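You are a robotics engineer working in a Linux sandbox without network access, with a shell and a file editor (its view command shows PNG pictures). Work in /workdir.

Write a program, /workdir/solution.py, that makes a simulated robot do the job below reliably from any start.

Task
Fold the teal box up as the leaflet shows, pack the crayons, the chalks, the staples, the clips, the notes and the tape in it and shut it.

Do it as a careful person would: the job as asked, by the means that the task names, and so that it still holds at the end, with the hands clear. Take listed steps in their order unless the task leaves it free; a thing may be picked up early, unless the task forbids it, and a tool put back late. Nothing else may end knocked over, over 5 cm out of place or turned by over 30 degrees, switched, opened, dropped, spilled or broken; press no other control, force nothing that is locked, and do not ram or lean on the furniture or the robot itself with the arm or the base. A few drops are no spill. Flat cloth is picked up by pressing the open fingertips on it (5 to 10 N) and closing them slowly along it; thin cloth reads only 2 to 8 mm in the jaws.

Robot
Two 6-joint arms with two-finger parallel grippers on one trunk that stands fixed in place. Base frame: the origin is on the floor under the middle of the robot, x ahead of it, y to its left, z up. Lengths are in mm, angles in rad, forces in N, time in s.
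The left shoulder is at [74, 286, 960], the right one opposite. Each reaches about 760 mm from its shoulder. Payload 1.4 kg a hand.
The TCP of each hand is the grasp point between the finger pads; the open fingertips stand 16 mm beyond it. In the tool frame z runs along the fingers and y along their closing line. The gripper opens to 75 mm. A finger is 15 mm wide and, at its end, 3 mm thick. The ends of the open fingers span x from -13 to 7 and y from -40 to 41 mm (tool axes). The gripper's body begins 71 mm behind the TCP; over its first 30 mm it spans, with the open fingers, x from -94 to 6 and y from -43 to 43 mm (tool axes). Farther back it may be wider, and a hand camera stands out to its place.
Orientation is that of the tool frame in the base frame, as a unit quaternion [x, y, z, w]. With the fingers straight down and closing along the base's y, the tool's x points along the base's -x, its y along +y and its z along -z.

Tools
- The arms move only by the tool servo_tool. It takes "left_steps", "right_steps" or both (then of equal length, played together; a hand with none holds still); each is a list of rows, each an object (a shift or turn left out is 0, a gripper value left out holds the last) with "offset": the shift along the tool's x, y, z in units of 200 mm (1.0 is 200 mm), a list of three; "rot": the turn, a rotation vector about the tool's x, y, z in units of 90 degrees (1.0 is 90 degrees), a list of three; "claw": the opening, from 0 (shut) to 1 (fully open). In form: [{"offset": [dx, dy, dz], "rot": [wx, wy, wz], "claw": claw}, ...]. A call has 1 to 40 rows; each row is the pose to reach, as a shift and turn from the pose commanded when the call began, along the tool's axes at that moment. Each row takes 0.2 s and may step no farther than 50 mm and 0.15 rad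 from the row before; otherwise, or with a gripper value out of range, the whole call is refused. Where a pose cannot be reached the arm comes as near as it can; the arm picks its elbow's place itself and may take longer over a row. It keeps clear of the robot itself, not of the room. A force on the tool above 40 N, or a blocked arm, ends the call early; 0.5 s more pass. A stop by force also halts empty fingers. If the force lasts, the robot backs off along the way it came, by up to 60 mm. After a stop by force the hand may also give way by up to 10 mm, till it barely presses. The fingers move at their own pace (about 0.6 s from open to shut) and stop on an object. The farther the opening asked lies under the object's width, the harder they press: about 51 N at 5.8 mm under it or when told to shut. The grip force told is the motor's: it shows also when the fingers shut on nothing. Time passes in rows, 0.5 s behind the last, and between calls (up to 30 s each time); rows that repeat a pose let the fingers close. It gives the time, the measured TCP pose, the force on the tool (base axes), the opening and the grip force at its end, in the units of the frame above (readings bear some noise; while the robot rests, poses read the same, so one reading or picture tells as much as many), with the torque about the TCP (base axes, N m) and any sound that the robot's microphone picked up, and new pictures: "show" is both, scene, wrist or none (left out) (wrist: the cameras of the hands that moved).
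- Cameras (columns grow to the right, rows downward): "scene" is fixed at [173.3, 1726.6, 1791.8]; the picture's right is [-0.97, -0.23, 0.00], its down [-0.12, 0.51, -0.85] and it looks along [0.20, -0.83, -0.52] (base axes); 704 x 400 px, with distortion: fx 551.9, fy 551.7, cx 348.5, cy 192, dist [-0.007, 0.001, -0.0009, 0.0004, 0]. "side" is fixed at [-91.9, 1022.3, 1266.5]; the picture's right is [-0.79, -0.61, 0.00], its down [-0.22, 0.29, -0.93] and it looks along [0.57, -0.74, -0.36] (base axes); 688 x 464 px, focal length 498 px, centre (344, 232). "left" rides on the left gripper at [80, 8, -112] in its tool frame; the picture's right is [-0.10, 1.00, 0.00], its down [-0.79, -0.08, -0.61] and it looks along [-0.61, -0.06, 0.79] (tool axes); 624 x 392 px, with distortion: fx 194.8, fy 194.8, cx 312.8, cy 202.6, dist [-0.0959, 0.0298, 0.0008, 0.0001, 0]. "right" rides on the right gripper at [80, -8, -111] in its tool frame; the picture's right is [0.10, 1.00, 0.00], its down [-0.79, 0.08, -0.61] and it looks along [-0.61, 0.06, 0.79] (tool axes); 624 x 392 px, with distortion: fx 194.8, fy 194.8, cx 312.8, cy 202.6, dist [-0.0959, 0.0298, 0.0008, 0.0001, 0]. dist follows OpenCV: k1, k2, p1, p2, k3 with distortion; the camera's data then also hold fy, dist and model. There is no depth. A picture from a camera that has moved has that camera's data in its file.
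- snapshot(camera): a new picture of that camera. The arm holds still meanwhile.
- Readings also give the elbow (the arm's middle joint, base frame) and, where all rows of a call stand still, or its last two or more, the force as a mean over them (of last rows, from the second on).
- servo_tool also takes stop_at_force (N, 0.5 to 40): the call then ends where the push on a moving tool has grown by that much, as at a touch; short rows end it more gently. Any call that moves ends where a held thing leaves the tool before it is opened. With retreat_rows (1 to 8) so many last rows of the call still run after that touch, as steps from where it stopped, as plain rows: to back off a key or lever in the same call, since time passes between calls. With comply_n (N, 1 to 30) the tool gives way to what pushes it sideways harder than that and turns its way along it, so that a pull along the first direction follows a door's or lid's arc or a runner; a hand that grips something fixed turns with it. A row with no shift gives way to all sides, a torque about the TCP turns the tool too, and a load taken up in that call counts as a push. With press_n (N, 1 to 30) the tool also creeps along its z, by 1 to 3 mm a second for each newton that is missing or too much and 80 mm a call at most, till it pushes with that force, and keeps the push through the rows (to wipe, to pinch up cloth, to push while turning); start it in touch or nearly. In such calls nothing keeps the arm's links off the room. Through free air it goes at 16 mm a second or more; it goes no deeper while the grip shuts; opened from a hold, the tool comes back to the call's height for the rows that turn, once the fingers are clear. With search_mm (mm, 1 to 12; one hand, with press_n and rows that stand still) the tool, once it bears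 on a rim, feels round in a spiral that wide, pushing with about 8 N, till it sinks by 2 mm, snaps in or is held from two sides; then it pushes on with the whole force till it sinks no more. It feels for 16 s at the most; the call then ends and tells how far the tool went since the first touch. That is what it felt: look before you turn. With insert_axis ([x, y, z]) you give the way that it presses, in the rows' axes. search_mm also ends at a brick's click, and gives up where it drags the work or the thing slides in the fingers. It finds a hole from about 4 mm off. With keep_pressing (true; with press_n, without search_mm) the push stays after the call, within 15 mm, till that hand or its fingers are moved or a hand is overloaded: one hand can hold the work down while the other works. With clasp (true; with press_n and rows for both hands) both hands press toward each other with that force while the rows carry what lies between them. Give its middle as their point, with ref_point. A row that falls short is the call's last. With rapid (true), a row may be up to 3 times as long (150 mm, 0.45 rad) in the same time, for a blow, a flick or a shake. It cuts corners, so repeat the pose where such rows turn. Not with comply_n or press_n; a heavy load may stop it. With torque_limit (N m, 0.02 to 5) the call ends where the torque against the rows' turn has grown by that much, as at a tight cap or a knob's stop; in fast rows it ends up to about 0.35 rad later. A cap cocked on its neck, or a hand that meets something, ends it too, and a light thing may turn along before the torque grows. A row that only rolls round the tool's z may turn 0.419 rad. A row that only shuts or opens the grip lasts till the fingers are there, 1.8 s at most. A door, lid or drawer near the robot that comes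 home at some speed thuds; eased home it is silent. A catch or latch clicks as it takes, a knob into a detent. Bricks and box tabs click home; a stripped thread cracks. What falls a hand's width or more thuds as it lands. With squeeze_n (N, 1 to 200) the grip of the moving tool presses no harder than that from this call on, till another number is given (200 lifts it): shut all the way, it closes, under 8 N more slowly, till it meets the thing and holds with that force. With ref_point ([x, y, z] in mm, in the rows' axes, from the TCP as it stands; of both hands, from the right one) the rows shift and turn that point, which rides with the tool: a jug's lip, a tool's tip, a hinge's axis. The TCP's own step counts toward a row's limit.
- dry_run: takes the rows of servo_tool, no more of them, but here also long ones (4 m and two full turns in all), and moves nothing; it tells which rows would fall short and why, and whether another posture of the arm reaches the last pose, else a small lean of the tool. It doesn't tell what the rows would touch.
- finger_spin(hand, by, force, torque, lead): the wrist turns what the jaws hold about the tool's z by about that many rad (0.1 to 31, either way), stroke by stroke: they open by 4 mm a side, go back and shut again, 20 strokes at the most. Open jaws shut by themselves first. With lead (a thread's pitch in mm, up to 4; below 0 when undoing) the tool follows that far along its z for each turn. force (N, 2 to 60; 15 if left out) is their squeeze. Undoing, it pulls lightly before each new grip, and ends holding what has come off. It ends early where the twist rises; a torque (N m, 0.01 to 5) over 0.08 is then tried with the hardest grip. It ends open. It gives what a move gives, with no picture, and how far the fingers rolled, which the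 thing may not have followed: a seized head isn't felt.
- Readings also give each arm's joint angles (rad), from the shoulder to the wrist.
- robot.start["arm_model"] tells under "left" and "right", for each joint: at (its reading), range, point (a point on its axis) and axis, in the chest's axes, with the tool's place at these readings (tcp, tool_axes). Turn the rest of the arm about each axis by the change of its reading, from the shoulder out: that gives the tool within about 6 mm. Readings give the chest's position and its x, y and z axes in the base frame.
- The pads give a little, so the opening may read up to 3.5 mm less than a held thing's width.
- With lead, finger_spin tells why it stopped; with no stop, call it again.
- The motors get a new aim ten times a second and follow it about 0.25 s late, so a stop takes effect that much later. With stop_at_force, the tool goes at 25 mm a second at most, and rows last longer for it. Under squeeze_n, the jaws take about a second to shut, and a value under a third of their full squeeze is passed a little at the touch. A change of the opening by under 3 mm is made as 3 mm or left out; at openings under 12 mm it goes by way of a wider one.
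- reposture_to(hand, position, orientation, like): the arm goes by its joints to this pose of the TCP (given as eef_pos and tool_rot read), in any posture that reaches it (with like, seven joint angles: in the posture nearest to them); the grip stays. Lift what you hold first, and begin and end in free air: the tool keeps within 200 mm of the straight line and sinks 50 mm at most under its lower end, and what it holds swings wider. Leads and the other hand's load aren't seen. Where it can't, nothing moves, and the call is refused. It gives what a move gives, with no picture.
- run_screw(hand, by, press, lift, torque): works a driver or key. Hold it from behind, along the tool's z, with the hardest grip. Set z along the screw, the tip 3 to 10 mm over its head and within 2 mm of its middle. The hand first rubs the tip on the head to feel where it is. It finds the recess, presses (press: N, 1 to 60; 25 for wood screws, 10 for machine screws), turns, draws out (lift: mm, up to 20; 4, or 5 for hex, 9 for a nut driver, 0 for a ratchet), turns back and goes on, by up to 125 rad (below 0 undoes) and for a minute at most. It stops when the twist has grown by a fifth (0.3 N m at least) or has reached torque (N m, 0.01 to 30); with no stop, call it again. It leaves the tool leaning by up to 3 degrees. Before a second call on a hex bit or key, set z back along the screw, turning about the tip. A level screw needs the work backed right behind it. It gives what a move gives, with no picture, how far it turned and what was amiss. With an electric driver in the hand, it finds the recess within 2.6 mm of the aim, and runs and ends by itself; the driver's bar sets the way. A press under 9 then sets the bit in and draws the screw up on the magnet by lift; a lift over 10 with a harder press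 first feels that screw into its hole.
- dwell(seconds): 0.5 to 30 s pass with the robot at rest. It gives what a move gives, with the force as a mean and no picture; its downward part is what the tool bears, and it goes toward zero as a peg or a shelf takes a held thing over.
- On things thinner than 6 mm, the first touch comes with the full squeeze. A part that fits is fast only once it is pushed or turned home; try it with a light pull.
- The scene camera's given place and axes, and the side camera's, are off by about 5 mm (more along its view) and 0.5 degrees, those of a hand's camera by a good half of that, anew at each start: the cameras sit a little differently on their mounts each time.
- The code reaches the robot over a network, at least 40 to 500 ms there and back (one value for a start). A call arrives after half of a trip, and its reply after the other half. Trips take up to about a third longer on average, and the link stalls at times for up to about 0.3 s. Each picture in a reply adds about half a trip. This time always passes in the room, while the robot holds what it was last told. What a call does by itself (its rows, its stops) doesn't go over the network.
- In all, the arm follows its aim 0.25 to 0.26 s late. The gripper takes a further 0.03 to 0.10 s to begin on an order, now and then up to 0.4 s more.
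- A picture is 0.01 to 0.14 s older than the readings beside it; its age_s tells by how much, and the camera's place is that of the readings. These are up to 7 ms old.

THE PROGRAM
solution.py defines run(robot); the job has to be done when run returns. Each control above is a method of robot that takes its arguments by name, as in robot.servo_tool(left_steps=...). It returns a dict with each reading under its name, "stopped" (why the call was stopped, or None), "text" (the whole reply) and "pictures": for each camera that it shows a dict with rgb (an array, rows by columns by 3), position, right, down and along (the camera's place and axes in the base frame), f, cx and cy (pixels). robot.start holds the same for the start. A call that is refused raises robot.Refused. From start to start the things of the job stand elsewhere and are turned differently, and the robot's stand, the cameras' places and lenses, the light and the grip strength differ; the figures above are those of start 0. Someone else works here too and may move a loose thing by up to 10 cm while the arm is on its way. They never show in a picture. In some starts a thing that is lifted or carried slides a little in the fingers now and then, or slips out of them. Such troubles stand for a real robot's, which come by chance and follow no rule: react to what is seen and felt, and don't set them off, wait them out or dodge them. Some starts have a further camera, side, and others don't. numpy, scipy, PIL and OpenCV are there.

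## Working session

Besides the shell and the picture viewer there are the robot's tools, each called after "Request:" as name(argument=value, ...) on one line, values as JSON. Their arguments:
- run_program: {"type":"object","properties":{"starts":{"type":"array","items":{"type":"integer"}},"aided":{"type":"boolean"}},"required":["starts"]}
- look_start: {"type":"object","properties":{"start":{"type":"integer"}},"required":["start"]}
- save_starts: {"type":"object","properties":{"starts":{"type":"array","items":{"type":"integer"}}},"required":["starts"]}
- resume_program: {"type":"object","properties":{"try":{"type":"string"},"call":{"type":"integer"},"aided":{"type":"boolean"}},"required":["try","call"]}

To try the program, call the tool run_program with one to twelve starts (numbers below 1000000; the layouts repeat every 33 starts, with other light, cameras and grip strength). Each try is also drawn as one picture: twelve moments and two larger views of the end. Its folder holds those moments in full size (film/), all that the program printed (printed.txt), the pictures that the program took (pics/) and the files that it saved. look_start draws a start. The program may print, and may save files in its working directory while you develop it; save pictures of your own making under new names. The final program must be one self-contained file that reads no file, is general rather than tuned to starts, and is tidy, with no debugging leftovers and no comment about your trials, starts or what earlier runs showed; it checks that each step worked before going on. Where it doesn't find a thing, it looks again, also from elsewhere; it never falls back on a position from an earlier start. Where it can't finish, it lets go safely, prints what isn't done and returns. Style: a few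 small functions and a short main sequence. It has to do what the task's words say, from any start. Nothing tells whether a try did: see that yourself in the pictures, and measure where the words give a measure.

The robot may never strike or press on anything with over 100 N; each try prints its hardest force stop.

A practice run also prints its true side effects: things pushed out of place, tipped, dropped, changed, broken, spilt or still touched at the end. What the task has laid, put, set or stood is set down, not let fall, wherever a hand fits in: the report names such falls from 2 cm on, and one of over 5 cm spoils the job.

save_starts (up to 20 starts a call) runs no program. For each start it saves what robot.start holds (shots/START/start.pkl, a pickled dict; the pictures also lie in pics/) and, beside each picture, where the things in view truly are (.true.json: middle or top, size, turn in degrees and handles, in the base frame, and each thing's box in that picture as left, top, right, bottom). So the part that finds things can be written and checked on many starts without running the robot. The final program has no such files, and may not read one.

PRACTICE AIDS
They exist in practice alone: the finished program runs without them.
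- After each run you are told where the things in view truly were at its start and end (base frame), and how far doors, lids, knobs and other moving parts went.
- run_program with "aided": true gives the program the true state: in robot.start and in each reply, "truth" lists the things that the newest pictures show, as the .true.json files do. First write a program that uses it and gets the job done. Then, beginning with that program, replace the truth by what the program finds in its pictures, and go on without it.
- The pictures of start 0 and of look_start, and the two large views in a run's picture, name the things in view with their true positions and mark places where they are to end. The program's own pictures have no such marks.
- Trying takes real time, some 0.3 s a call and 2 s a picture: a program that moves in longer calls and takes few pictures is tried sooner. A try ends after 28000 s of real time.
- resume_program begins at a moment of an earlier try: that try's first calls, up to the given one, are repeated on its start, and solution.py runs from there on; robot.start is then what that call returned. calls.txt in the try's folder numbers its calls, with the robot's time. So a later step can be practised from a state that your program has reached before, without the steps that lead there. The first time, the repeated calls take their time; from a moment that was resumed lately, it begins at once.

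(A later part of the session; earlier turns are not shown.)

```bash
cd /workdir; ls; wc -l src/*.py; cp -r src src_097 2>/dev/null; ls runs | tail -15
```

```text
__pycache__
b1.pkl
b1.py
b1a.py
b2.py
bench.py
cache.py
cal1.pkl
cal1.py
cal2.py
cases
cases.py
col.py
cs.py
dbg.py
dg1.py
dg2.py
dry1.py
dry2.py
dry3.pkl
dry3.py
dry4.pkl
dry4.py
dry5.pkl
dry5.py
dry6.py
dry7.py
dry8.py
dry_all.pkl
dv.py
e94.py
e95.py
e96.py
e97.py
e98.py
ed.py
el.py
ex_ear.py
feas.py
harness.py
kin.py
kin0.py
kp.py
lay.py
lay2.py
lg.py
ll.sh
mis.py
mk.py
mock.py
mockall.py
mont.py
outl.pkl
outl.py
pic.py
pics
plan.py
rl.py
rl2.py
runs
sh.py
shots
sm.py
sol.py
solution.py
src
src_083
src_085
src_086
src_087
src_089
src_093
src_094
src_095
src_096
src_old
st1.py
start0
t1.py
t2.py
t3.py
t4.py
t5.py
t_bias.py
t_bias2.py
t_edge.py
t_nudge.py
t_nudge2.py
t_pack.py
t_pack2.py
t_route.py
t_tuck.py
tc.py
tmap.py
up.py
v
wrong.py
xl.py
   102 src/a_geom.py
    83 src/b_view.py
   206 src/c_box.py
    62 src/c_things.py
   286 src/d_arm.py
   237 src/e_look.py
    62 src/e_map.py
   262 src/f_plan.py
   117 src/g_fold.py
   274 src/h_tray.py
   189 src/i_pack.py
   194 src/j_lid.py
    76 src/k_main.py
     6 src/z_dev.py
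  2156 total
096_start6
096_start75
096_start96
097_start16
097_start21
097_start22
097_start23
097_start27
097_start29
097_start32
097_start4
097_start47
097_start59
097_start75
097_start96
```

```bash
cd /workdir; cat src/a_geom.py src/b_view.py src/c_box.py
```

```text
"""Fold a mailer box up from its flat blank, pack six things in it and shut it.

Lengths are in mm, forces in N and angles in degrees (joints in rad).  The box frame lies on the table under the
middle of the box's floor, with y toward the lid.  The hands' cameras measure the box before and after each step.
"""
import collections
import contextlib
import itertools
import re

import cv2
import numpy as np
from numpy.linalg import inv, norm
from scipy.ndimage import map_coordinates
from scipy.optimize import least_squares, minimize
from scipy.sparse import coo_matrix
from scipy.sparse.csgraph import dijkstra
from scipy.spatial import ConvexHull, cKDTree
from scipy.spatial.transform import Rotation

X, Y, Z = np.eye(3)
TABLE = 740.0


class Failed(Exception):
    """A step did not work, even when tried again."""


class Stopped(Exception):
    """A move ended early."""


def require(done, trouble):
    if not done:
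        raise Failed(trouble)


# ---------------------------------------------------------------- geometry

def rot(vector):
    return cv2.Rodrigues(np.asarray(vector, float))[0]


def rotvec(matrix):
    return Rotation.from_matrix(matrix).as_rotvec()


def pose(matrix=np.eye(3), point=(0, 0, 0)):
    result = np.eye(4)
    result[:3, :3], result[:3, 3] = matrix, point
    return result


def shift(x, y, z):
    return pose(point=(x, y, z))


def turn(axis, angle, about=(0, 0, 0)):
    matrix = rot(np.multiply(axis, np.radians(angle)))
    return pose(matrix, about - matrix @ about)


def apply(frame, points):
    return np.asarray(points, float) @ frame[:3, :3].T + frame[:3, 3]


def spots_at(poses, points):
    """The points as carried by each of the poses."""
    return np.swapaxes(poses[..., :3, :3] @ np.transpose(points) + poses[..., :3, 3:], -1, -2)


def blend(a, b, part):
    return pose(a[:3, :3] @ rot(rotvec(a[:3, :3].T @ b[:3, :3]) * part), a[:3, 3] + (b[:3, 3] - a[:3, 3]) * part)


def apart(a, b):
    """The distance and the angle between two poses."""
    return norm(a[:3, 3] - b[:3, 3]), np.degrees(norm(rotvec(a[:3, :3].T @ b[:3, :3])))


def on_table(x, y, yaw):
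    return shift(x, y, TABLE) @ turn(Z, yaw)


def heading(vector):
    return np.degrees(np.arctan2(vector[1], vector[0]))


def place_of(frame):
    return np.array([frame[0, 3], frame[1, 3], heading(frame[:, 0])])


def wrap(angle):
    return (angle + 180) % 360 - 180


def cos_sin(angle):
    return np.cos(np.radians(angle)), np.sin(np.radians(angle))


def unit(vectors):
    return vectors / np.maximum(norm(vectors, axis=-1, keepdims=True), 1e-9)
# ---------------------------------------------------------------- pictures

class View:
    """A picture with its lens and its camera's pose."""

    def __init__(self, picture):
        axes = np.array([picture['right'], picture['down'], picture['along']], float).T
        self.pose = pose(Rotation.from_matrix(axes).as_matrix(), picture['position'])
        self.focal = np.array([picture['f'], picture.get('fy', picture['f'])])
        self.centre = np.array([picture['cx'], picture['cy']])
        self.dist = np.array(picture.get('dist', np.zeros(5)), float)
        self.rgb = cv2.GaussianBlur(np.asarray(picture['rgb'], np.float32), (0, 0), 0.8)
        red, green, blue = cv2.split(self.rgb)
        self.tint = green - red
        self.purity = self.tint / (green + red + 8)
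        self.teal = (self.purity > 0.22) & (blue > 0.65 * green) & (blue < 1.45 * green)
        self.clear = np.pad(np.ones(np.subtract(self.teal.shape, 6), np.uint8), 3)
        bright = self.rgb.max(2)
        grey = np.ptp(self.rgb, axis=2) <= 0.2 * bright
        white = np.median(self.rgb[grey & (bright >= np.percentile(bright[grey], 70))], 0)
        self.hue, self.colour, self.value = cv2.split(cv2.cvtColor(self.rgb / white, cv2.COLOR_RGB2HSV))

    def project(self, points):
        """Pixels of points given in the camera's frame."""
        flat = np.clip(points[..., :2] / np.maximum(points[..., 2:], 1e-3), -3, 3)
        x, y = flat[..., 0], flat[..., 1]
        k1, k2, p1, p2, k3 = self.dist
        r = x * x + y * y
        gain = 1 + r * (k1 + r * (k2 + r * k3))
        bent = [x * gain + 2 * p1 * x * y + p2 * (r + 2 * x * x), y * gain + 2 * p2 * x * y + p1 * (r + 2 * y * y)]
        return np.stack(bent, -1) * self.focal + self.centre

    def rays(self, pixels):
        flat = ((np.asarray(pixels, float) - self.centre) / self.focal).reshape(-1, 1, 2)
        flat = cv2.undistortPointsIter(flat, np.eye(3), self.dist, None, None, (cv2.TERM_CRITERIA_COUNT, 12, 0))[:, 0]
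        return np.c_[flat, np.ones(len(flat))]

    def on_plane(self, pixels, height):
        """Where the pixels' rays meet a level plane."""
        rays = self.rays(pixels) @ self.pose[:3, :3].T
        return self.pose[:3, 3] + rays * ((height - self.pose[2, 3]) / np.minimum(rays[:, 2:], -1e-3))

    def hide(self, pixels, margin=3):
        """Leave the hull of these pixels out of all measuring."""
        hull = cv2.convexHull(np.int32(pixels))
        cv2.fillConvexPoly(self.clear, hull, 0)
        cv2.polylines(self.clear, [hull], True, 0, 2 * margin)

    def outline(self, points, along, outward):
        """Pixels of outline points and the outward normals there."""
        pixels = self.project(points)
        normals = unit(self.project(points + along) - pixels)[:, ::-1] * [1, -1]
        return pixels, normals * np.sign(((self.project(points + outward) - pixels) * normals).sum(1))[:, None]


def sample(image, pixels, order=1):
    return map_coordinates(image, [pixels[..., 1], pixels[..., 0]], order=order, output=np.float32)


def find_edges(image, pixels, normals, reach, gate=None):
    """Seek along each normal where the image falls most steeply; give that pixel and the fall."""
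    steps = np.arange(-reach - 1, reach + 1.01, 0.5)
    spots = pixels[:, None] + normals[:, None] * steps[:, None]
    fall = sample(image, spots - normals[:, None]) - sample(image, spots + normals[:, None])
    allowed = 1 if gate is None else gate(spots - 2 * normals[:, None], spots + 2 * normals[:, None])
    best = (fall * allowed * (1 - 0.5 * (steps / reach) ** 2))[:, 2:-2].argmax(1) + 2
    rows = np.arange(len(pixels))
    near = best[:, None] + np.arange(-2, 3)
    weights = np.maximum(fall[rows[:, None], near], 0) ** 3 + 1e-9
    offsets = (steps[near] * weights).sum(1) / weights.sum(1)
    return pixels + normals * offsets[:, None], (fall * allowed)[rows, best]


def settle(misses, start, slack, scale):
    """Robust least squares on pixel misses, each unknown held near zero within its slack; gives its spread too."""
    x = np.array(start, float)
    for _ in range(3):
        miss = misses(x)
        slopes = np.array([(misses(x + 0.01 * step) - miss) / 0.01 for step in np.eye(len(x))])
        weighted = slopes / (1 + (miss / scale) ** 2) / (2 * scale) ** 2
        spread = inv(weighted @ slopes.T + np.diag(slack ** -2.0))
        x = x - spread @ (weighted @ miss + x / slack ** 2)
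    return x, np.sqrt(np.diag(spread))
# ---------------------------------------------------------------- the box and how it is seen

CARD = 3.0


def mirrored(half):
    return half + [(-x, y) for x, y in reversed(half)]


def blank():
    """The panels: name -> parent, outward direction, distance of the hinge, outline."""
    panels = {
        'floor': (None, Y, 0, mirrored([(106.5, -74), (106.5, 74)])),
        'front wall': ('floor', -Y, 74, mirrored([(106.5, -119.1), (106.5, -74)])),
        'wall top': ('front wall', -Y, 119.1, mirrored([(103.9, -125.9), (103.9, -119.1)])),
        'inner wall': ('wall top', -Y, 125.9, mirrored(
            [(42, -169), (42, -172), (77, -172), (77, -169), (101.3, -169), (103.7, -125.9)])),
        'back wall': ('floor', Y, 74, mirrored([(106.5, 74), (106.5, 118.8)])),
        'lid': ('back wall', Y, 118.8, mirrored([(102.3, 118.8), (102.3, 257)])),
        'tuck': ('lid', Y, 257, mirrored([(97.8, 257), (85.4, 294.1)]))}
    right = {
        'side': ('floor', X, 106.5, [(106.5, -70.7), (152, -70.7), (152, 70.7), (106.5, 70.7)]),
        'front ear': ('side', -Y, 70.7, [(109.5, -70.7), (109.5, -129.4), (140, -129.4), (150, -109.7), (150, -70.7)]),
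        'back ear': ('side', Y, 70.7, [(150, 70.7), (150, 103.6), (140, 123.3), (109.5, 123.3), (109.5, 70.7)]),
        'wing': ('lid', X, 102.3, [(102.3, 126), (112, 130.5), (121, 137), (130.5, 149.5), (139.2, 166.8),
                                   (139.2, 236), (102.3, 251.2)])}
    for side, sign in (('right ', 1), ('left ', -1)):
        for name, (parent, outward, hinge, outline) in right.items():
            panels[side + name] = (side + parent if parent == 'side' else parent, outward * [sign, 1, 1], hinge,
                                   [(sign * x, y) for x, y in outline[::sign]])
    return panels


PANELS = blank()
NAMES = list(PANELS)
SIDES = ['left side', 'right side']
HINGES = np.array([outward * distance + Z * CARD / 2 for _, outward, distance, _ in PANELS.values()])
HINGE_AXES = np.array([np.cross(outward, Z) for _, outward, _, _ in PANELS.values()])
SLOTS = [[(x, -70), (x, -65), (x + 36.5, -65), (x + 36.5, -70)] for x in (-77.5, 41)]


def panel_map():
    """Which panel lies where in the flat blank, in cells of a quarter millimetre."""
    cells = np.full((2000, 1300), 255, np.uint8)
    for index, outline in [*enumerate(panel[3] for panel in PANELS.values()), *((255, slot) for slot in SLOTS)]:
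        cv2.fillPoly(cells, [np.int32((np.add(outline, [162, 190]) * 4).round())], index)
    return cells


def rim_points():
    """Points along the panels' rims in the flat blank: their panels, places and directions."""
    found = []
    for index, outline in [*enumerate(panel[3] for panel in PANELS.values()), *((0, slot) for slot in SLOTS)]:
        corners = np.c_[outline, np.full(len(outline), CARD / 2)]
        for a, b in zip(corners, np.roll(corners, -1, 0)):
            count = int(norm(b - a) / 5) if norm(b - a) > 9 else 0
            found += [(index, a + (b - a) * (k + 0.5) / count, unit(b - a)) for k in range(count)]
    return map(np.array, zip(*found))


def owners(points):
    """The panels in which these points of the flat blank lie."""
    column, row = np.clip(points[..., 0] * 4 + 648.5, 0, 1299), np.clip(points[..., 1] * 4 + 760.5, 0, 1999)
    return PANEL_MAP.take(np.int32(row) * 1300 + np.int32(column))


PANEL_MAP = panel_map()
RIM_PANEL, RIM_POINT, RIM_ALONG = rim_points()
RIM_CREASE = owners(RIM_POINT + np.cross(RIM_ALONG, Z)) < 255


def borne_by(names):
    """The numbers of these panels and of all that hang on them."""
    found = set(names)
    for name, (parent, *_) in PANELS.items():
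        found |= {name} if parent in found else set()
    return [NAMES.index(name) for name in found]


def panel_frames(angles):
    """For each panel, the pose that takes it from the flat blank to its place in the box frame."""
    frames = np.tile(np.eye(4), (len(NAMES), 1, 1))
    frames[:, :3, :3] = Rotation.from_rotvec(HINGE_AXES * np.radians([[angles[name]] for name in NAMES])).as_matrix()
    frames[:, :3, 3] = HINGES - carried(frames, HINGES, 0)
    for index, name in enumerate(NAMES[1:], 1):
        frames[index] = frames[NAMES.index(PANELS[name][0])] @ frames[index]
    return frames


def carried(frames, points, weight=1):
    return np.einsum('nij,nj->ni', frames[:, :3, :3], points) + weight * frames[:, :3, 3]


def cast(frames, rays, panels=range(len(NAMES))):
    """For rays from the frames' origin: the depth at which each meets these panels, and whether on a teal face."""
    back = np.float32(inv(frames[panels]))
    eyes, local = back[:, None, :3, 3:], (back[:, :3, :3] @ np.float32(rays.T))[:, None]
    height = eyes[:, :, 2] - CARD / 2
    reach = (np.sign(height) * np.float32([[1], [0], [-1]]) * CARD / 2 - height) / (local[:, :, 2] + 1e-9)
    spots = np.moveaxis(eyes[:, :, :2] + local[:, :, :2] * reach[:, :, None], 2, -1)
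    reach[(owners(spots) != np.reshape(panels, (-1, 1, 1))) | (reach <= 0)] = np.inf
    faces = np.where(abs(height[:, 0]) > CARD / 2, reach[:, 0], np.inf).min(0, initial=np.inf)
    depth = reach.min((0, 1), initial=np.inf)
    return depth, np.isfinite(faces) & (faces == depth)


def visible_rim(view, frames):
    """The rim points where a teal face should be seen to end: panels, places in the blank, pixels, normals."""
    facing = np.sign(inv(frames)[:, 2, 3] - CARD / 2)[RIM_PANEL]
    flat, own = RIM_POINT + np.outer(facing, Z) * CARD / 2, frames[RIM_PANEL]
    points = carried(own, flat)
    pixels, normals = view.outline(points, carried(own, RIM_ALONG, 0), carried(own, np.cross(RIM_ALONG, Z), 0))
    depth, inside = cast(frames, view.rays(pixels - 1.5 * normals))
    beyond, outside = cast(frames, view.rays(pixels + normals))
    good = inside & ~outside & (abs(depth - points[:, 2]) < 10) & (points[:, 2] > 30)
    good &= (sample(view.clear, pixels, 0) > 0) & (np.isinf(beyond) | ~RIM_CREASE)
    return RIM_PANEL[good], flat[good], pixels[good], normals[good]


def teal_edges(view, pixels, normals, reach):
    """Seek where the teal ends along each normal; gives that pixel and whether there is such an edge."""
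    def gate(inner, outer):
        purity = sample(view.purity, inner)
        return (purity > 0.22) & (sample(view.purity, outer) < 0.7 * purity) & (sample(view.clear, outer, 0) > 0)

    edges, fall = find_edges(view.tint, pixels, normals, reach, gate)
    return edges, fall > 4


def fit_box(view, frame, angles, loose, reaches, pivot, tilt, unknown=()):
    """Fit the box's pose and its loose angles (name -> slack) to the teal edges, but for those of unknown panels.

    Gives the pose, the angles, the spreads of the unknowns and the share of the expected edges that was found.
    """
    def state(x):
        moved = frame @ shift(*(pivot + x[3:6])) @ pose(rot(np.radians(x[:3]))) @ shift(*-pivot)
        return moved, {**angles, **{name: angles[name] + change for name, change in zip(loose, x[6:])}}

    def frames_of(x):
        moved, bent = state(x)
        return inv(view.pose) @ moved @ panel_frames(bent)

    slack = np.r_[tilt, tilt, 10, 30, 30, 5 * tilt, list(loose.values())]
    x, spread, share = 0 * slack, slack, 0
    for reach in reaches:
        panels, flat, pixels, normals = visible_rim(view, frames_of(x))
        edges, good = teal_edges(view, pixels, normals, reach)
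        good &= ~np.isin(panels, borne_by(unknown))
        if good.sum() < 25:
            return frame, angles, slack, 0

        def misses(x):
            return ((view.project(carried(frames_of(x)[panels], flat)) - edges) * normals).sum(1)[good]

        x, spread = settle(misses, x, slack, reach / 4)
        share = (abs(misses(x)) < 1.2).sum() / len(good)
    return *state(x), spread, share


class Coverage:
    """Where a view shows teal, and where neither that nor shadow or print, on a coarse grid."""

    def __init__(self, view, frame, angles, moving=()):
        pixels = np.argwhere(view.clear[::4, ::4])[:, ::-1] * 4
        bright = np.uint8(~view.teal & (view.value > 0.16)) * view.clear
        _, parts, stats, _ = cv2.connectedComponentsWithStats(cv2.morphologyEx(bright, cv2.MORPH_OPEN, np.ones((9, 9))))
        other = (parts > 0) & (stats[parts, cv2.CC_STAT_AREA] > 3000)
        self.teal, self.other = view.teal[pixels[:, 1], pixels[:, 0]], other[pixels[:, 1], pixels[:, 0]]
        self.teal &= (abs(apply(inv(frame), view.on_plane(pixels, TABLE)) - Y * 60) < [190, 270, 50]).all(1)
        self.rays, self.camera, self.moving = view.rays(pixels), inv(view.pose) @ frame, borne_by(moving)
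        self.still = cast(self.camera @ panel_frames(angles), self.rays, np.setdiff1d(range(len(NAMES)), self.moving))

    def mismatch(self, angles):
        """In how many spots teal is missing on the card or shows beside it, and in how many the card is in view."""
        depth, expected = cast(self.camera @ panel_frames(angles), self.rays, self.moving)
        depth, expected = np.minimum(depth, self.still[0]), expected | self.still[1]
        return (expected & self.other | self.teal & np.isinf(depth)).sum(), max(expected.sum(), 1)


def evidence(view, frame, angles, guesses):
    """How well a picture bears out each of these guesses at some of the angles."""
    coverage, scores = Coverage(view, frame, angles, guesses[0]), []
    for guess in guesses:
        found = teal_edges(view, *visible_rim(view, coverage.camera @ panel_frames({**angles, **guess}))[2:], 2.5)[1]
        scores.append(found.sum() - 0.6 * (~found).sum() - 0.25 * coverage.mismatch({**angles, **guess})[0])
    return np.array(scores)


def search_box(views, angles, places):
    """The place on the table (x, y, yaw), at or near one of those given, where the card covers most teal."""
    rows, columns = np.mgrid[20:2000:56, 20:1300:56].reshape(2, -1)
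    owner = PANEL_MAP[rows, columns]
    flat = np.c_[columns / 4 - 162, rows / 4 - 190, 0 * rows + CARD / 2][owner < 255]
    points = carried(panel_frames(angles)[owner[owner < 255]], flat)
    maps = [cv2.GaussianBlur(np.float32(view.teal * 1.3 - 0.3) * view.clear, (0, 0), 2) for view in views]

    def cover(place):
        return sum(sample(image, view.project(apply(inv(view.pose) @ on_table(*place), points))).mean()
                   for view, image in zip(views, maps)) / len(views)

    tries = [minimize(lambda place: -cover(place), start, method='Nelder-Mead',
                      options={'initial_simplex': start + np.vstack([np.zeros(3), np.diag([20, 20, 10])]),
                               'xatol': 0.5, 'fatol': 1})
             for start in np.array(sorted(places, key=cover)[-6:], float)]
    best = min(tries, key=lambda result: result.fun)
    return best.x, -best.fun
```

```bash
cd /workdir; cat src/c_things.py src/d_arm.py
```

```text
# ---------------------------------------------------------------- the things to pack and how they are seen

# A thing's frame lies in the middle of its bottom, with x along its length.  They go into the box in three stacks.
Thing = collections.namedtuple('Thing', 'size hue stack')
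THINGS = {'crayons': Thing((75, 48, 18), 20, -60), 'clips': Thing((56, 38, 18), 0, 0), 'notes': Thing((50, 50, 18), 51, 60),
          'chalks': Thing((75, 44, 18), 267, -60), 'staples': Thing((62, 34, 17), 224, 0), 'tape': Thing((43, 43, 18), 339, 60)}
BOARD, GRIP = TABLE + 12, 20


def corners_of(name):
    length, width, height = THINGS[name].size
    rim = np.array(cos_sin(np.arange(0, 360, 15))).T if name == 'tape' else np.array([(1, 1), (1, -1), (-1, -1), (-1, 1)])
    return np.array([(x * length / 2, y * width / 2, z) for x, y in rim for z in (0, height)])


def top_of(name):
    """Points all over a thing's top."""
    grid = np.mgrid[-1:1:9j, -1:1:7j].reshape(2, -1).T
    grid /= np.maximum(norm(grid, axis=1, keepdims=True) * (name == 'tape'), 1)
    return np.c_[grid / 2, np.ones(len(grid))] * THINGS[name].size


def patches(view, name):
    """The outlines of the patches of a thing's colour."""
    off = abs(wrap(view.hue - THINGS[name].hue))
    mask = np.uint8((off < (5.5 if name == 'notes' else 9)) & (view.colour > 0.25) & (view.value > 0.22))
    mask = cv2.morphologyEx(mask, cv2.MORPH_OPEN, np.ones((2, 2), np.uint8), anchor=(0, 0))
    count, parts = cv2.connectedComponents(cv2.dilate(mask, np.ones((7, 7), np.uint8)))
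    found = [np.argwhere((parts == part) & (mask > 0))[:, ::-1] for part in range(1, count)]
    return [cv2.convexHull(np.int32(pixels))[:, 0] for pixels in found if len(pixels) >= 40]


def fit_thing(view, name, patch, level):
    """The frame of a thing that fits a patch best, and by how many mm it misses.  From near, its size corrects the level."""
    directions, rays = np.array(cos_sin(np.arange(0, 360, 10))), view.rays(patch)
    towards = unit(unit(rays).mean(0))
    facing = rot(unit(np.cross(Z, towards)) * np.arccos(towards[2]))
    middle = view.on_plane([patch.mean(0)], level + 9)[0]
    distance = norm(middle - view.pose[:3, 3])

    def extents(points):
        points = points @ facing
        return distance * (points[:, :2] / points[:, 2:] @ directions).max(0)

    def frame_of(x):
        return shift(*x[:3]) @ turn(Z, x[3])

    def misses(x):
        rise = (x[2] - level) * (distance / 300) ** 2 * np.hypot(1, (x[2] - level) / 20)
        return np.r_[extents(apply(inv(view.pose) @ frame_of(x), corners_of(name))) - extents(rays), rise]

    best = min((least_squares(misses, [*middle[:2], level, yaw], max_nfev=12) for yaw in (0, 60, 120)), key=lambda fit: fit.cost)
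    return np.sqrt(np.mean(best.fun ** 2)), frame_of(best.x)


def locate(views, name, level):
    """The frame of a thing that stands at this level, by the view that shows it best, or None."""
    fits = [fit_thing(view, name, patch, level) for view in views for patch in patches(view, name)
            if norm(view.on_plane([patch.mean(0)], level)[0] - [450, 0, TABLE]) < 600]
    miss, frame = min(fits, key=lambda fit: fit[0], default=(np.inf, None))
    trace(None, None, f'locate {name} {miss:.1f} {None if frame is None else (place_of(frame).round(), round(frame[2, 3] - level))} {np.sort([f[0] for f in fits])[:5]}')
    return frame if miss < 7 else None
# ---------------------------------------------------------------- the arms

JOINTS = [0, 1, 3, 4, 5, 6]
STIFFNESS = np.array([80, 80, 80, 10, 10, 10]) * 1e3         # N mm per rad
STICTION = np.array([4.5, 13, 10, 9, 7.5, 7.5]) / 1e3        # rad by which a joint trails its command
PLATFORM_FRONT, PLATFORM_LEVELS = 140, (845, 905)             # what the arms stand on
FINGER_END, JAWS = 16.0, 75.0
FINGER_OUTLINE = np.array([(-27.1, 0, -28), (-6.8, 0, -2), (5.2, 0, 0), (5.2, 3.1, 0), (5, 5.6, -14), (5, 8.7, -30)])
FINGER = np.array([(x, y, z) for xs, ys, z in (((-7, 5), (0, 3), 0), ((-70, 6), (0, 20), -76)) for x in xs for y in ys])
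BODY = np.array(list(itertools.product((-94, 8), (-45, 45), (-74, -150))))
CAMERA = np.array(list(itertools.product((55, 105), (-30, 30), (-111, -151))))
UPPER_ARM, FOREARM, WRIST, ELBOW_BEND = 264.0, 252.2, 74.0, 0.2402

# Balls that stand for the arm: their middles, seen from the end of their link, and their radii.
FOREARM_BALLS = np.array([(0, 0, -170, 30), (0, 0, -80, 36), (0, 0, 0, 46)])
WRIST_BALLS = np.array([(-6, 0, -55, 46), (-72, 0, 0, 33)])
HAND_BALLS = np.array([(-46, 0, -165, 35), (-44, 0, -112, 32), (87, 0, -142, 14), (-85, 50, -85, 15), (-85, -50, -85, 15),
                       (0, 48, -83, 12), (0, -48, -83, 12), (35, 0, -135, 14), (-30, 0, -35, 32), (0, 0, -5, 30)])
RADII = np.float32(np.vstack([FOREARM_BALLS, WRIST_BALLS, HAND_BALLS])[:, 3])
CUBE = np.array(list(itertools.product((-1, 1), repeat=3)))

Aim = collections.namedtuple('Aim', 'pose gap push', defaults=(None, None, (0, 0, 0)))


def hand_parts(gap):
    """The corners of the fingers, the gripper's body and the camera, in the frame of the fingertips."""
    return [(FINGER + Y * gap / 2) * [1, side, 1] for side in (1, -1)] + [BODY, CAMERA]


def pointing(point, yaw, pitch=0, roll=0):
    """The fingertips at a point, pointing down and by pitch toward yaw."""
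    return pose(Rotation.from_euler('ZYZ', [yaw, 180 - pitch, roll], degrees=True).as_matrix(), point)


class Arm:
    """One arm: its kinematics, what was learnt of its errors and what it was last told.  Poses are the fingertips'."""

    def __init__(self, start, name):
        model = start['arm_model'][name]
        chest = np.round(start['chest position'], -1)
        self.name = name
        self.axes, self.pivots = unit(np.array(model['axis'])[JOINTS]), np.array(model['point'])[JOINTS] + chest
        self.twists = [np.vstack([np.c_[np.cross(np.eye(3), axis), np.cross(pivot, axis)], np.zeros(4)])
                       for axis, pivot in zip(self.axes, self.pivots)]
        self.sign = np.sign(self.axes[0, 2])
        self.rest = np.array(model['at'])[JOINTS]
        self.low, self.high = np.array(model['range'])[JOINTS].T
        tool = Rotation.from_matrix(np.array(model['tool_axes']).T).as_matrix()
        self.home = pose(tool, model['tcp'] + chest) @ shift(0, 0, FINGER_END)
        self.shoulder = np.r_[self.pivots[0, :2], self.pivots[1, 2]]
        outward = 50 * np.sign(self.shoulder[1])
        self.parked = pointing(self.shoulder + apply(turn(Z, outward), [235, 0, 10]), outward)
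        self.offsets, self.middles = np.zeros(6), self.balls_at_rest()
        self.gap, self.load, self.most_give, self.margin = JAWS, None, 92, 40
        self.note(start)
        self.restart()
        self.lens = View(start['pictures'][name])
        self.mount = inv(self.command @ shift(0, 0, FINGER_END)) @ self.lens.pose
        self.hide_hand(self.lens)

    def balls_at_rest(self):
        """The middles of the balls of the forearm, the wrist and the hand at the start."""
        slopes = np.degrees(np.cumsum(self.rest[1:4]) - [0, ELBOW_BEND, 0])
        base = shift(*self.shoulder) @ turn(Z, np.degrees(self.rest[0]) * self.sign) @ shift(20, 0, 0)
        ends = np.cumsum([turn(Y, slope)[:3, 2] * length for slope, length in zip(slopes, (UPPER_ARM, FOREARM, WRIST))], 0)
        frames = [base @ shift(*end) @ turn(Y, slope) for end, slope in zip(ends[1:], slopes[1:])] + [self.home]
        return [apply(frame, balls[:, :3]) for frame, balls in zip(frames, (FOREARM_BALLS, WRIST_BALLS, HAND_BALLS))]

    def note(self, reply):
        self.read = np.array(reply[self.name + '_joint angles'])[JOINTS]
        self.opening = reply[self.name + '_opening']
        self.force = np.array(reply[self.name + '_wrist_force'])
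        self.measured = pose(Rotation.from_quat(reply[self.name + '_tool_rot']).as_matrix(), reply[self.name + '_eef_pos'])

    def restart(self, stopped=True):
        """Go on from where the arm has got to.  After a stop the robot too takes that for the commanded pose."""
        self.command, self.goal = self.measured if stopped else self.command, self.tip()
        self.joints, self.lead, self.push = self.read, np.zeros(6), np.zeros(3)

    def links(self, joints):
        """How each link has moved from where it was at the start."""
        angles = np.moveaxis(joints - self.rest, -1, 0)[..., None, None]
        turns = [np.eye(4) + np.sin(angle) * twist + (1 - np.cos(angle)) * (twist @ twist)
                 for twist, angle in zip(self.twists, angles)]
        return list(itertools.accumulate(turns, np.matmul))

    def tip(self, joints=None):
        return self.links((self.read if joints is None else joints) + self.offsets)[-1] @ self.home

    def solve(self, poses):
        """The joints for each of the poses, and how much room each leaves to the arm's limits (rad)."""
        sign, upper, fore, bend = self.sign, UPPER_ARM, FOREARM, ELBOW_BEND
        across, along = poses[..., :3, 0], poses[..., :3, 2]
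        wrist = poses[..., :3, 3] - 44 * across - (166.4 + FINGER_END) * along - self.shoulder
        out = unit(wrist * [1, 1, 0])
        slope = np.arctan2((along * out).sum(-1), along[..., 2]) % (2 * np.pi)
        normal = out * np.cos(slope)[..., None] - Z * np.sin(slope)[..., None]
        radius = norm(wrist[..., :2], axis=-1) - 20 - WRIST * np.sin(slope)
        height = wrist[..., 2] - WRIST * np.cos(slope)
        stretch = (radius ** 2 + height ** 2 - upper ** 2 - fore ** 2) / (2 * upper * fore)
        elbow = np.arccos(np.clip(stretch, -1, 1))
        lift = np.arctan2(radius, height) - np.arctan2(fore * np.sin(elbow), upper + fore * np.cos(elbow))
        roll = np.arctan2((across * np.cross(along, normal)).sum(-1), (across * normal).sum(-1))
        joints = np.stack([sign * np.arctan2(out[..., 1], out[..., 0]), lift, elbow + bend, slope - lift - elbow - bend,
                           np.arccos(sign * (along * np.cross(Z, out)).sum(-1)), sign * roll], -1) - self.offsets
        room = np.minimum(joints - self.low, self.high - joints).min(-1)
        return joints, np.minimum(room, 2 * (0.98 - stretch))

    def balls(self, joints, push=None):
        """The middles of the balls that stand for the arm at these joints, or where it is told to go so as to push."""
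        links = self.links(joints + self.offsets + (0 if push is None else self.give(joints, push)))
        return np.concatenate([spots_at(links[link], middles) for link, middles in zip((2, 3, 5), self.middles)], -2)

    def room(self, poses, down=0):
        """The room that each pose leaves to the arm's limits, to its own foot and, as it bears down, to the platform."""
        joints, room = self.solve(poses)
        balls = self.balls(joints[room > 0], -down * Z if down else None)
        slab = np.hypot(np.maximum(balls[..., 0] - PLATFORM_FRONT, 0), np.maximum(abs(balls[..., 2] - 829) - 10, 0)) - RADII
        foot = norm(np.maximum(balls - self.shoulder - 40 * Z, [-np.inf, -np.inf, 0]), axis=-1) - RADII
        room[room > 0] = np.minimum(room[room > 0], (np.minimum(slab.min(-1), foot[:, 3:].min(-1) - 38) - self.margin) / 100)
        return room

    def nearest(self, target):
        """The joints for a pose, the hand leaning and rolling just as much as it takes to get there."""
        leans = np.radians(np.r_[0:70:0.25, 0:-50:-0.25])
        poses = np.repeat(target[None], len(leans), 0)
        side = unit(np.cross(target[:3, 3] - self.shoulder, Z))
        poses[:, :3, :3] = Rotation.from_rotvec(np.outer(leans, side)).as_matrix() @ target[:3, :3]
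        for _ in range(2):
            roll = self.solve(poses)[0][:, 5]
            excess = (roll - np.clip(roll, self.low[5] + 0.04, self.high[5] - 0.04)) * self.sign
            poses[:, :3, :3] = poses[:, :3, :3] @ Rotation.from_rotvec(np.outer(-excess, Z)).as_matrix()
        joints, room = self.solve(poses)
        return np.clip(joints[np.argmin(abs(leans) + 1e3 * np.maximum(0.02 - room, 0))], self.low, self.high)

    def line(self, aims, step):
        """Rows of joints, gap and push that go straight from aim to aim, by step mm at a time."""
        rows = []
        for target, gap, push in aims:
            target, push = self.goal if target is None else target, np.array(push, float)
            self.gap = self.gap if gap is None else gap
            distance, angle = apart(self.goal, target)
            count = int(np.ceil(max(distance / step, angle / min(7, 0.6 * step), norm(push - self.push) / 3, 1)))
            rows += [(self.nearest(blend(self.goal, target, part)), self.gap, self.push + (push - self.push) * part)
                     for part in np.arange(1, count + 1) / count]
            self.goal, self.push = target, push
        return rows

    def swing(self, target, gap=None):
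        """Rows that go to a pose joint by joint, never lower than at either end."""
        ends = np.array([self.nearest(self.goal), self.nearest(target)])
        self.goal, self.push, self.gap = self.tip(ends[1]), np.zeros(3), self.gap if gap is None else gap
        heights = [self.tip(joints)[2, 3] for joints in ends]
        count = int(np.ceil(max(apart(self.tip(ends[0]), self.goal)[0] / 35, np.ptp(ends, axis=0).max() / 0.11, 1)))
        rows = []
        for part in np.arange(1, count + 1) / count:
            joints = ends[0] + (ends[1] - ends[0]) * part
            sag = heights[0] + (heights[1] - heights[0]) * part - self.tip(joints)[2, 3]
            rows.append((self.nearest(shift(0, 0, sag) @ self.tip(joints)) if sag > 1 else joints, self.gap, self.push))
        return rows

    def give(self, joints, push):
        """How far the soft joints give under a push, short of where the robot would take the arm for blocked."""
        links = self.links(joints)
        point = links[-1][..., :3, :] @ self.home[:, 3]
        slopes = np.stack([np.cross(link[..., :3, :3] @ axis, point - link[..., :3, :] @ np.r_[pivot, 1])
                           for link, axis, pivot in zip(links, self.axes, self.pivots)], -2)
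        bend = (slopes * push[..., None, :]).sum(-1) / STIFFNESS
        return bend * np.minimum(1, self.most_give / np.maximum(norm(bend[..., None, :] @ slopes, axis=-1), 1))

    def order(self, joints, push):
        """The pose to command so that the soft joints come to these angles and press with this force."""
        self.lead = np.clip(self.lead + 3 * (joints - self.joints), -STICTION, STICTION)
        self.joints = joints
        asked = joints + self.lead + self.give(joints, push)
        return self.links(np.clip(asked, self.low + 0.006, self.high - 0.006))[-1] @ self.home @ shift(0, 0, -FINGER_END)

    def rows(self, orders):
        """The rows of a call that takes the arm through these poses and gaps."""
        moves, self.command = [(inv(self.command) @ command, gap) for command, gap in orders], orders[-1][0]
        return [{'offset': list(move[:3, 3] / 200), 'rot': list(rotvec(move[:3, :3]) / (np.pi / 2)),
                 'claw': float(np.clip(gap / JAWS, 0, 1))} for move, gap in moves]

    def hide_hand(self, view):
        for corners in hand_parts(self.opening)[:3]:
            view.hide(view.project(apply(inv(self.mount), corners)))

    def view(self, picture):
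        """The hand camera's picture, placed by the corrected kinematics and with the robot itself masked."""
        view = View(picture)
        view.pose = self.tip() @ self.mount
        self.hide_hand(view)
        pixels = np.argwhere(view.clear[::8, ::8])[:, ::-1] * 8
        for height in (level for level in PLATFORM_LEVELS if level < view.pose[2, 3]):
            for x, y in pixels[view.on_plane(pixels, height)[:, 0] < PLATFORM_FRONT]:
                view.clear[max(y - 6, 0):y + 7, max(x - 6, 0):x + 7] = 0
        return view

    def fit_mount(self, views):
        """Correct the camera's place on the hand by where the open fingers show in these pictures."""
        dark = -np.mean([view.rgb.max(2) for view in views], 0)
        corners = FINGER_OUTLINE + Y * self.opening / 2
        pieces = [(a + (b - a) * part, unit(b - a)) for a, b in zip(corners, corners[1:])
                  for part in (np.linspace(0.15, 0.85, 6) if norm(b - a) > 5 else [0.5])]
        points, along = (np.vstack([part, part * [1, -1, 1]]) for part in map(np.array, zip(*pieces)))
        points, along, change = apply(inv(self.mount), points), along @ self.mount[:3, :3], np.zeros(3)
        outward = np.cross(unit(points), along) * np.repeat([-1, 1], len(pieces))[:, None]
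        for reach in (12, 8, 4, 2):
            pixels, normals = views[0].outline(points - change, along, outward)
            edges, fall = find_edges(dark, pixels, normals, reach)
            change = settle(lambda x: ((views[0].project(points - x) - edges) * normals).sum(1)[fall > 6],
                            change, np.full(3, 4.0), reach / 8)[0]
        self.mount = self.mount @ shift(*change)


class Rig:
    """Both arms, moved through the robot's calls."""

    def __init__(self, robot):
        self.robot = robot
        self.left, self.right = self.arms = [Arm(robot.start, name) for name in ('left', 'right')]
        self.clicks = 0

    def note(self, reply):
        self.clicks += reply['text'].count('click')
        for arm in self.arms:
            arm.note(reply)

    def other(self, arm):
        return self.right if arm is self.left else self.left

    def play(self, tracks, **options):
        """Play each arm's rows together."""
        count = max(map(len, tracks.values()))
        rows = [{arm: rows[min(index, len(rows) - 1)] for arm, rows in tracks.items()} for index in range(count)]
        self.send([{arm: (arm.order(joints, push), gap) for arm, (joints, gap, push) in row.items()} for row in rows], options)

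    def send(self, orders, options):
        """Send poses and gaps to the robot in steps that it takes.  Card that slips from the jaws is no reason to stop."""
        steps, last = [], {arm: arm.command for arm in orders[0]}
        for order in orders:
            pieces = 1 + int(max(max(np.divide(apart(last[arm], order[arm][0]), (48, 8.2))) for arm in order))
            steps += [{arm: (blend(last[arm], command, (piece + 1) / pieces), gap) for arm, (command, gap) in order.items()}
                      for piece in range(pieces)]
            last = {arm: command for arm, (command, _) in order.items()}
        for index in range(0, len(steps), 40):
            batch = steps[index:index + 40]
            reply = self.robot.servo_tool(**{arm.name + '_steps': arm.rows([step[arm] for step in batch]) for arm in last}, **options)
            self.note(reply)
            slipped = re.search(r'row (\d+).*held thing left', reply['text'])
            if slipped and not any(arm.load for arm in self.arms):
                held = {arm: (arm.command, arm.gap) for arm in self.arms}
                for arm in self.arms:
                    arm.command = arm.measured
                    self.anchor(arm)
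                return self.send([{**held, **step} for step in steps[index + int(slipped[1]):] or [steps[-1]]], options)
            stopped = 'now the measured one' in reply['text']
            if stopped or 'out of reach' in reply['text']:
                for arm in self.arms if stopped else last:
                    arm.most_give = max(arm.most_give - 7 * (arm in last and 'blocked' in reply['text']), 70)
                    arm.margin = min(arm.margin + 8 * (arm in last and "robot's body" in reply['text']), 64)
                    arm.restart(stopped)
                raise Stopped

    def anchor(self, arm):
        """Tell the arm its whole pose anew: after a stop it is not known exactly what it aims at."""
        self.note(self.robot.reposture_to(
            hand=arm.name, position=list(arm.command[:3, 3]), like=list(np.insert(arm.read, 2, 0)),
            orientation=list(Rotation.from_matrix(arm.command[:3, :3]).as_quat())))

    def move(self, arm, aims, step=25, **options):
        self.play({arm: arm.line(aims, step)}, **options)

    def wait(self, seconds):
        self.note(self.robot.dwell(seconds=seconds))

    def picture(self, arm):
        """What a hand's camera sees once the arm has come to rest."""
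        self.wait(0.5)
        view, other = arm.view(self.robot.snapshot(camera=arm.name)['pictures'][arm.name]), self.other(arm)
        parts = [apply(other.tip(), corners) for corners in hand_parts(other.opening)]
        parts += [middle + max(radius, 40) * CUBE for middle, radius in zip(other.balls(other.read), RADII[:7])]
        for corners in (apply(inv(view.pose), corners) for corners in parts):
            if corners[:, 2].min() > 10:
                view.hide(view.project(corners))
        return view
```

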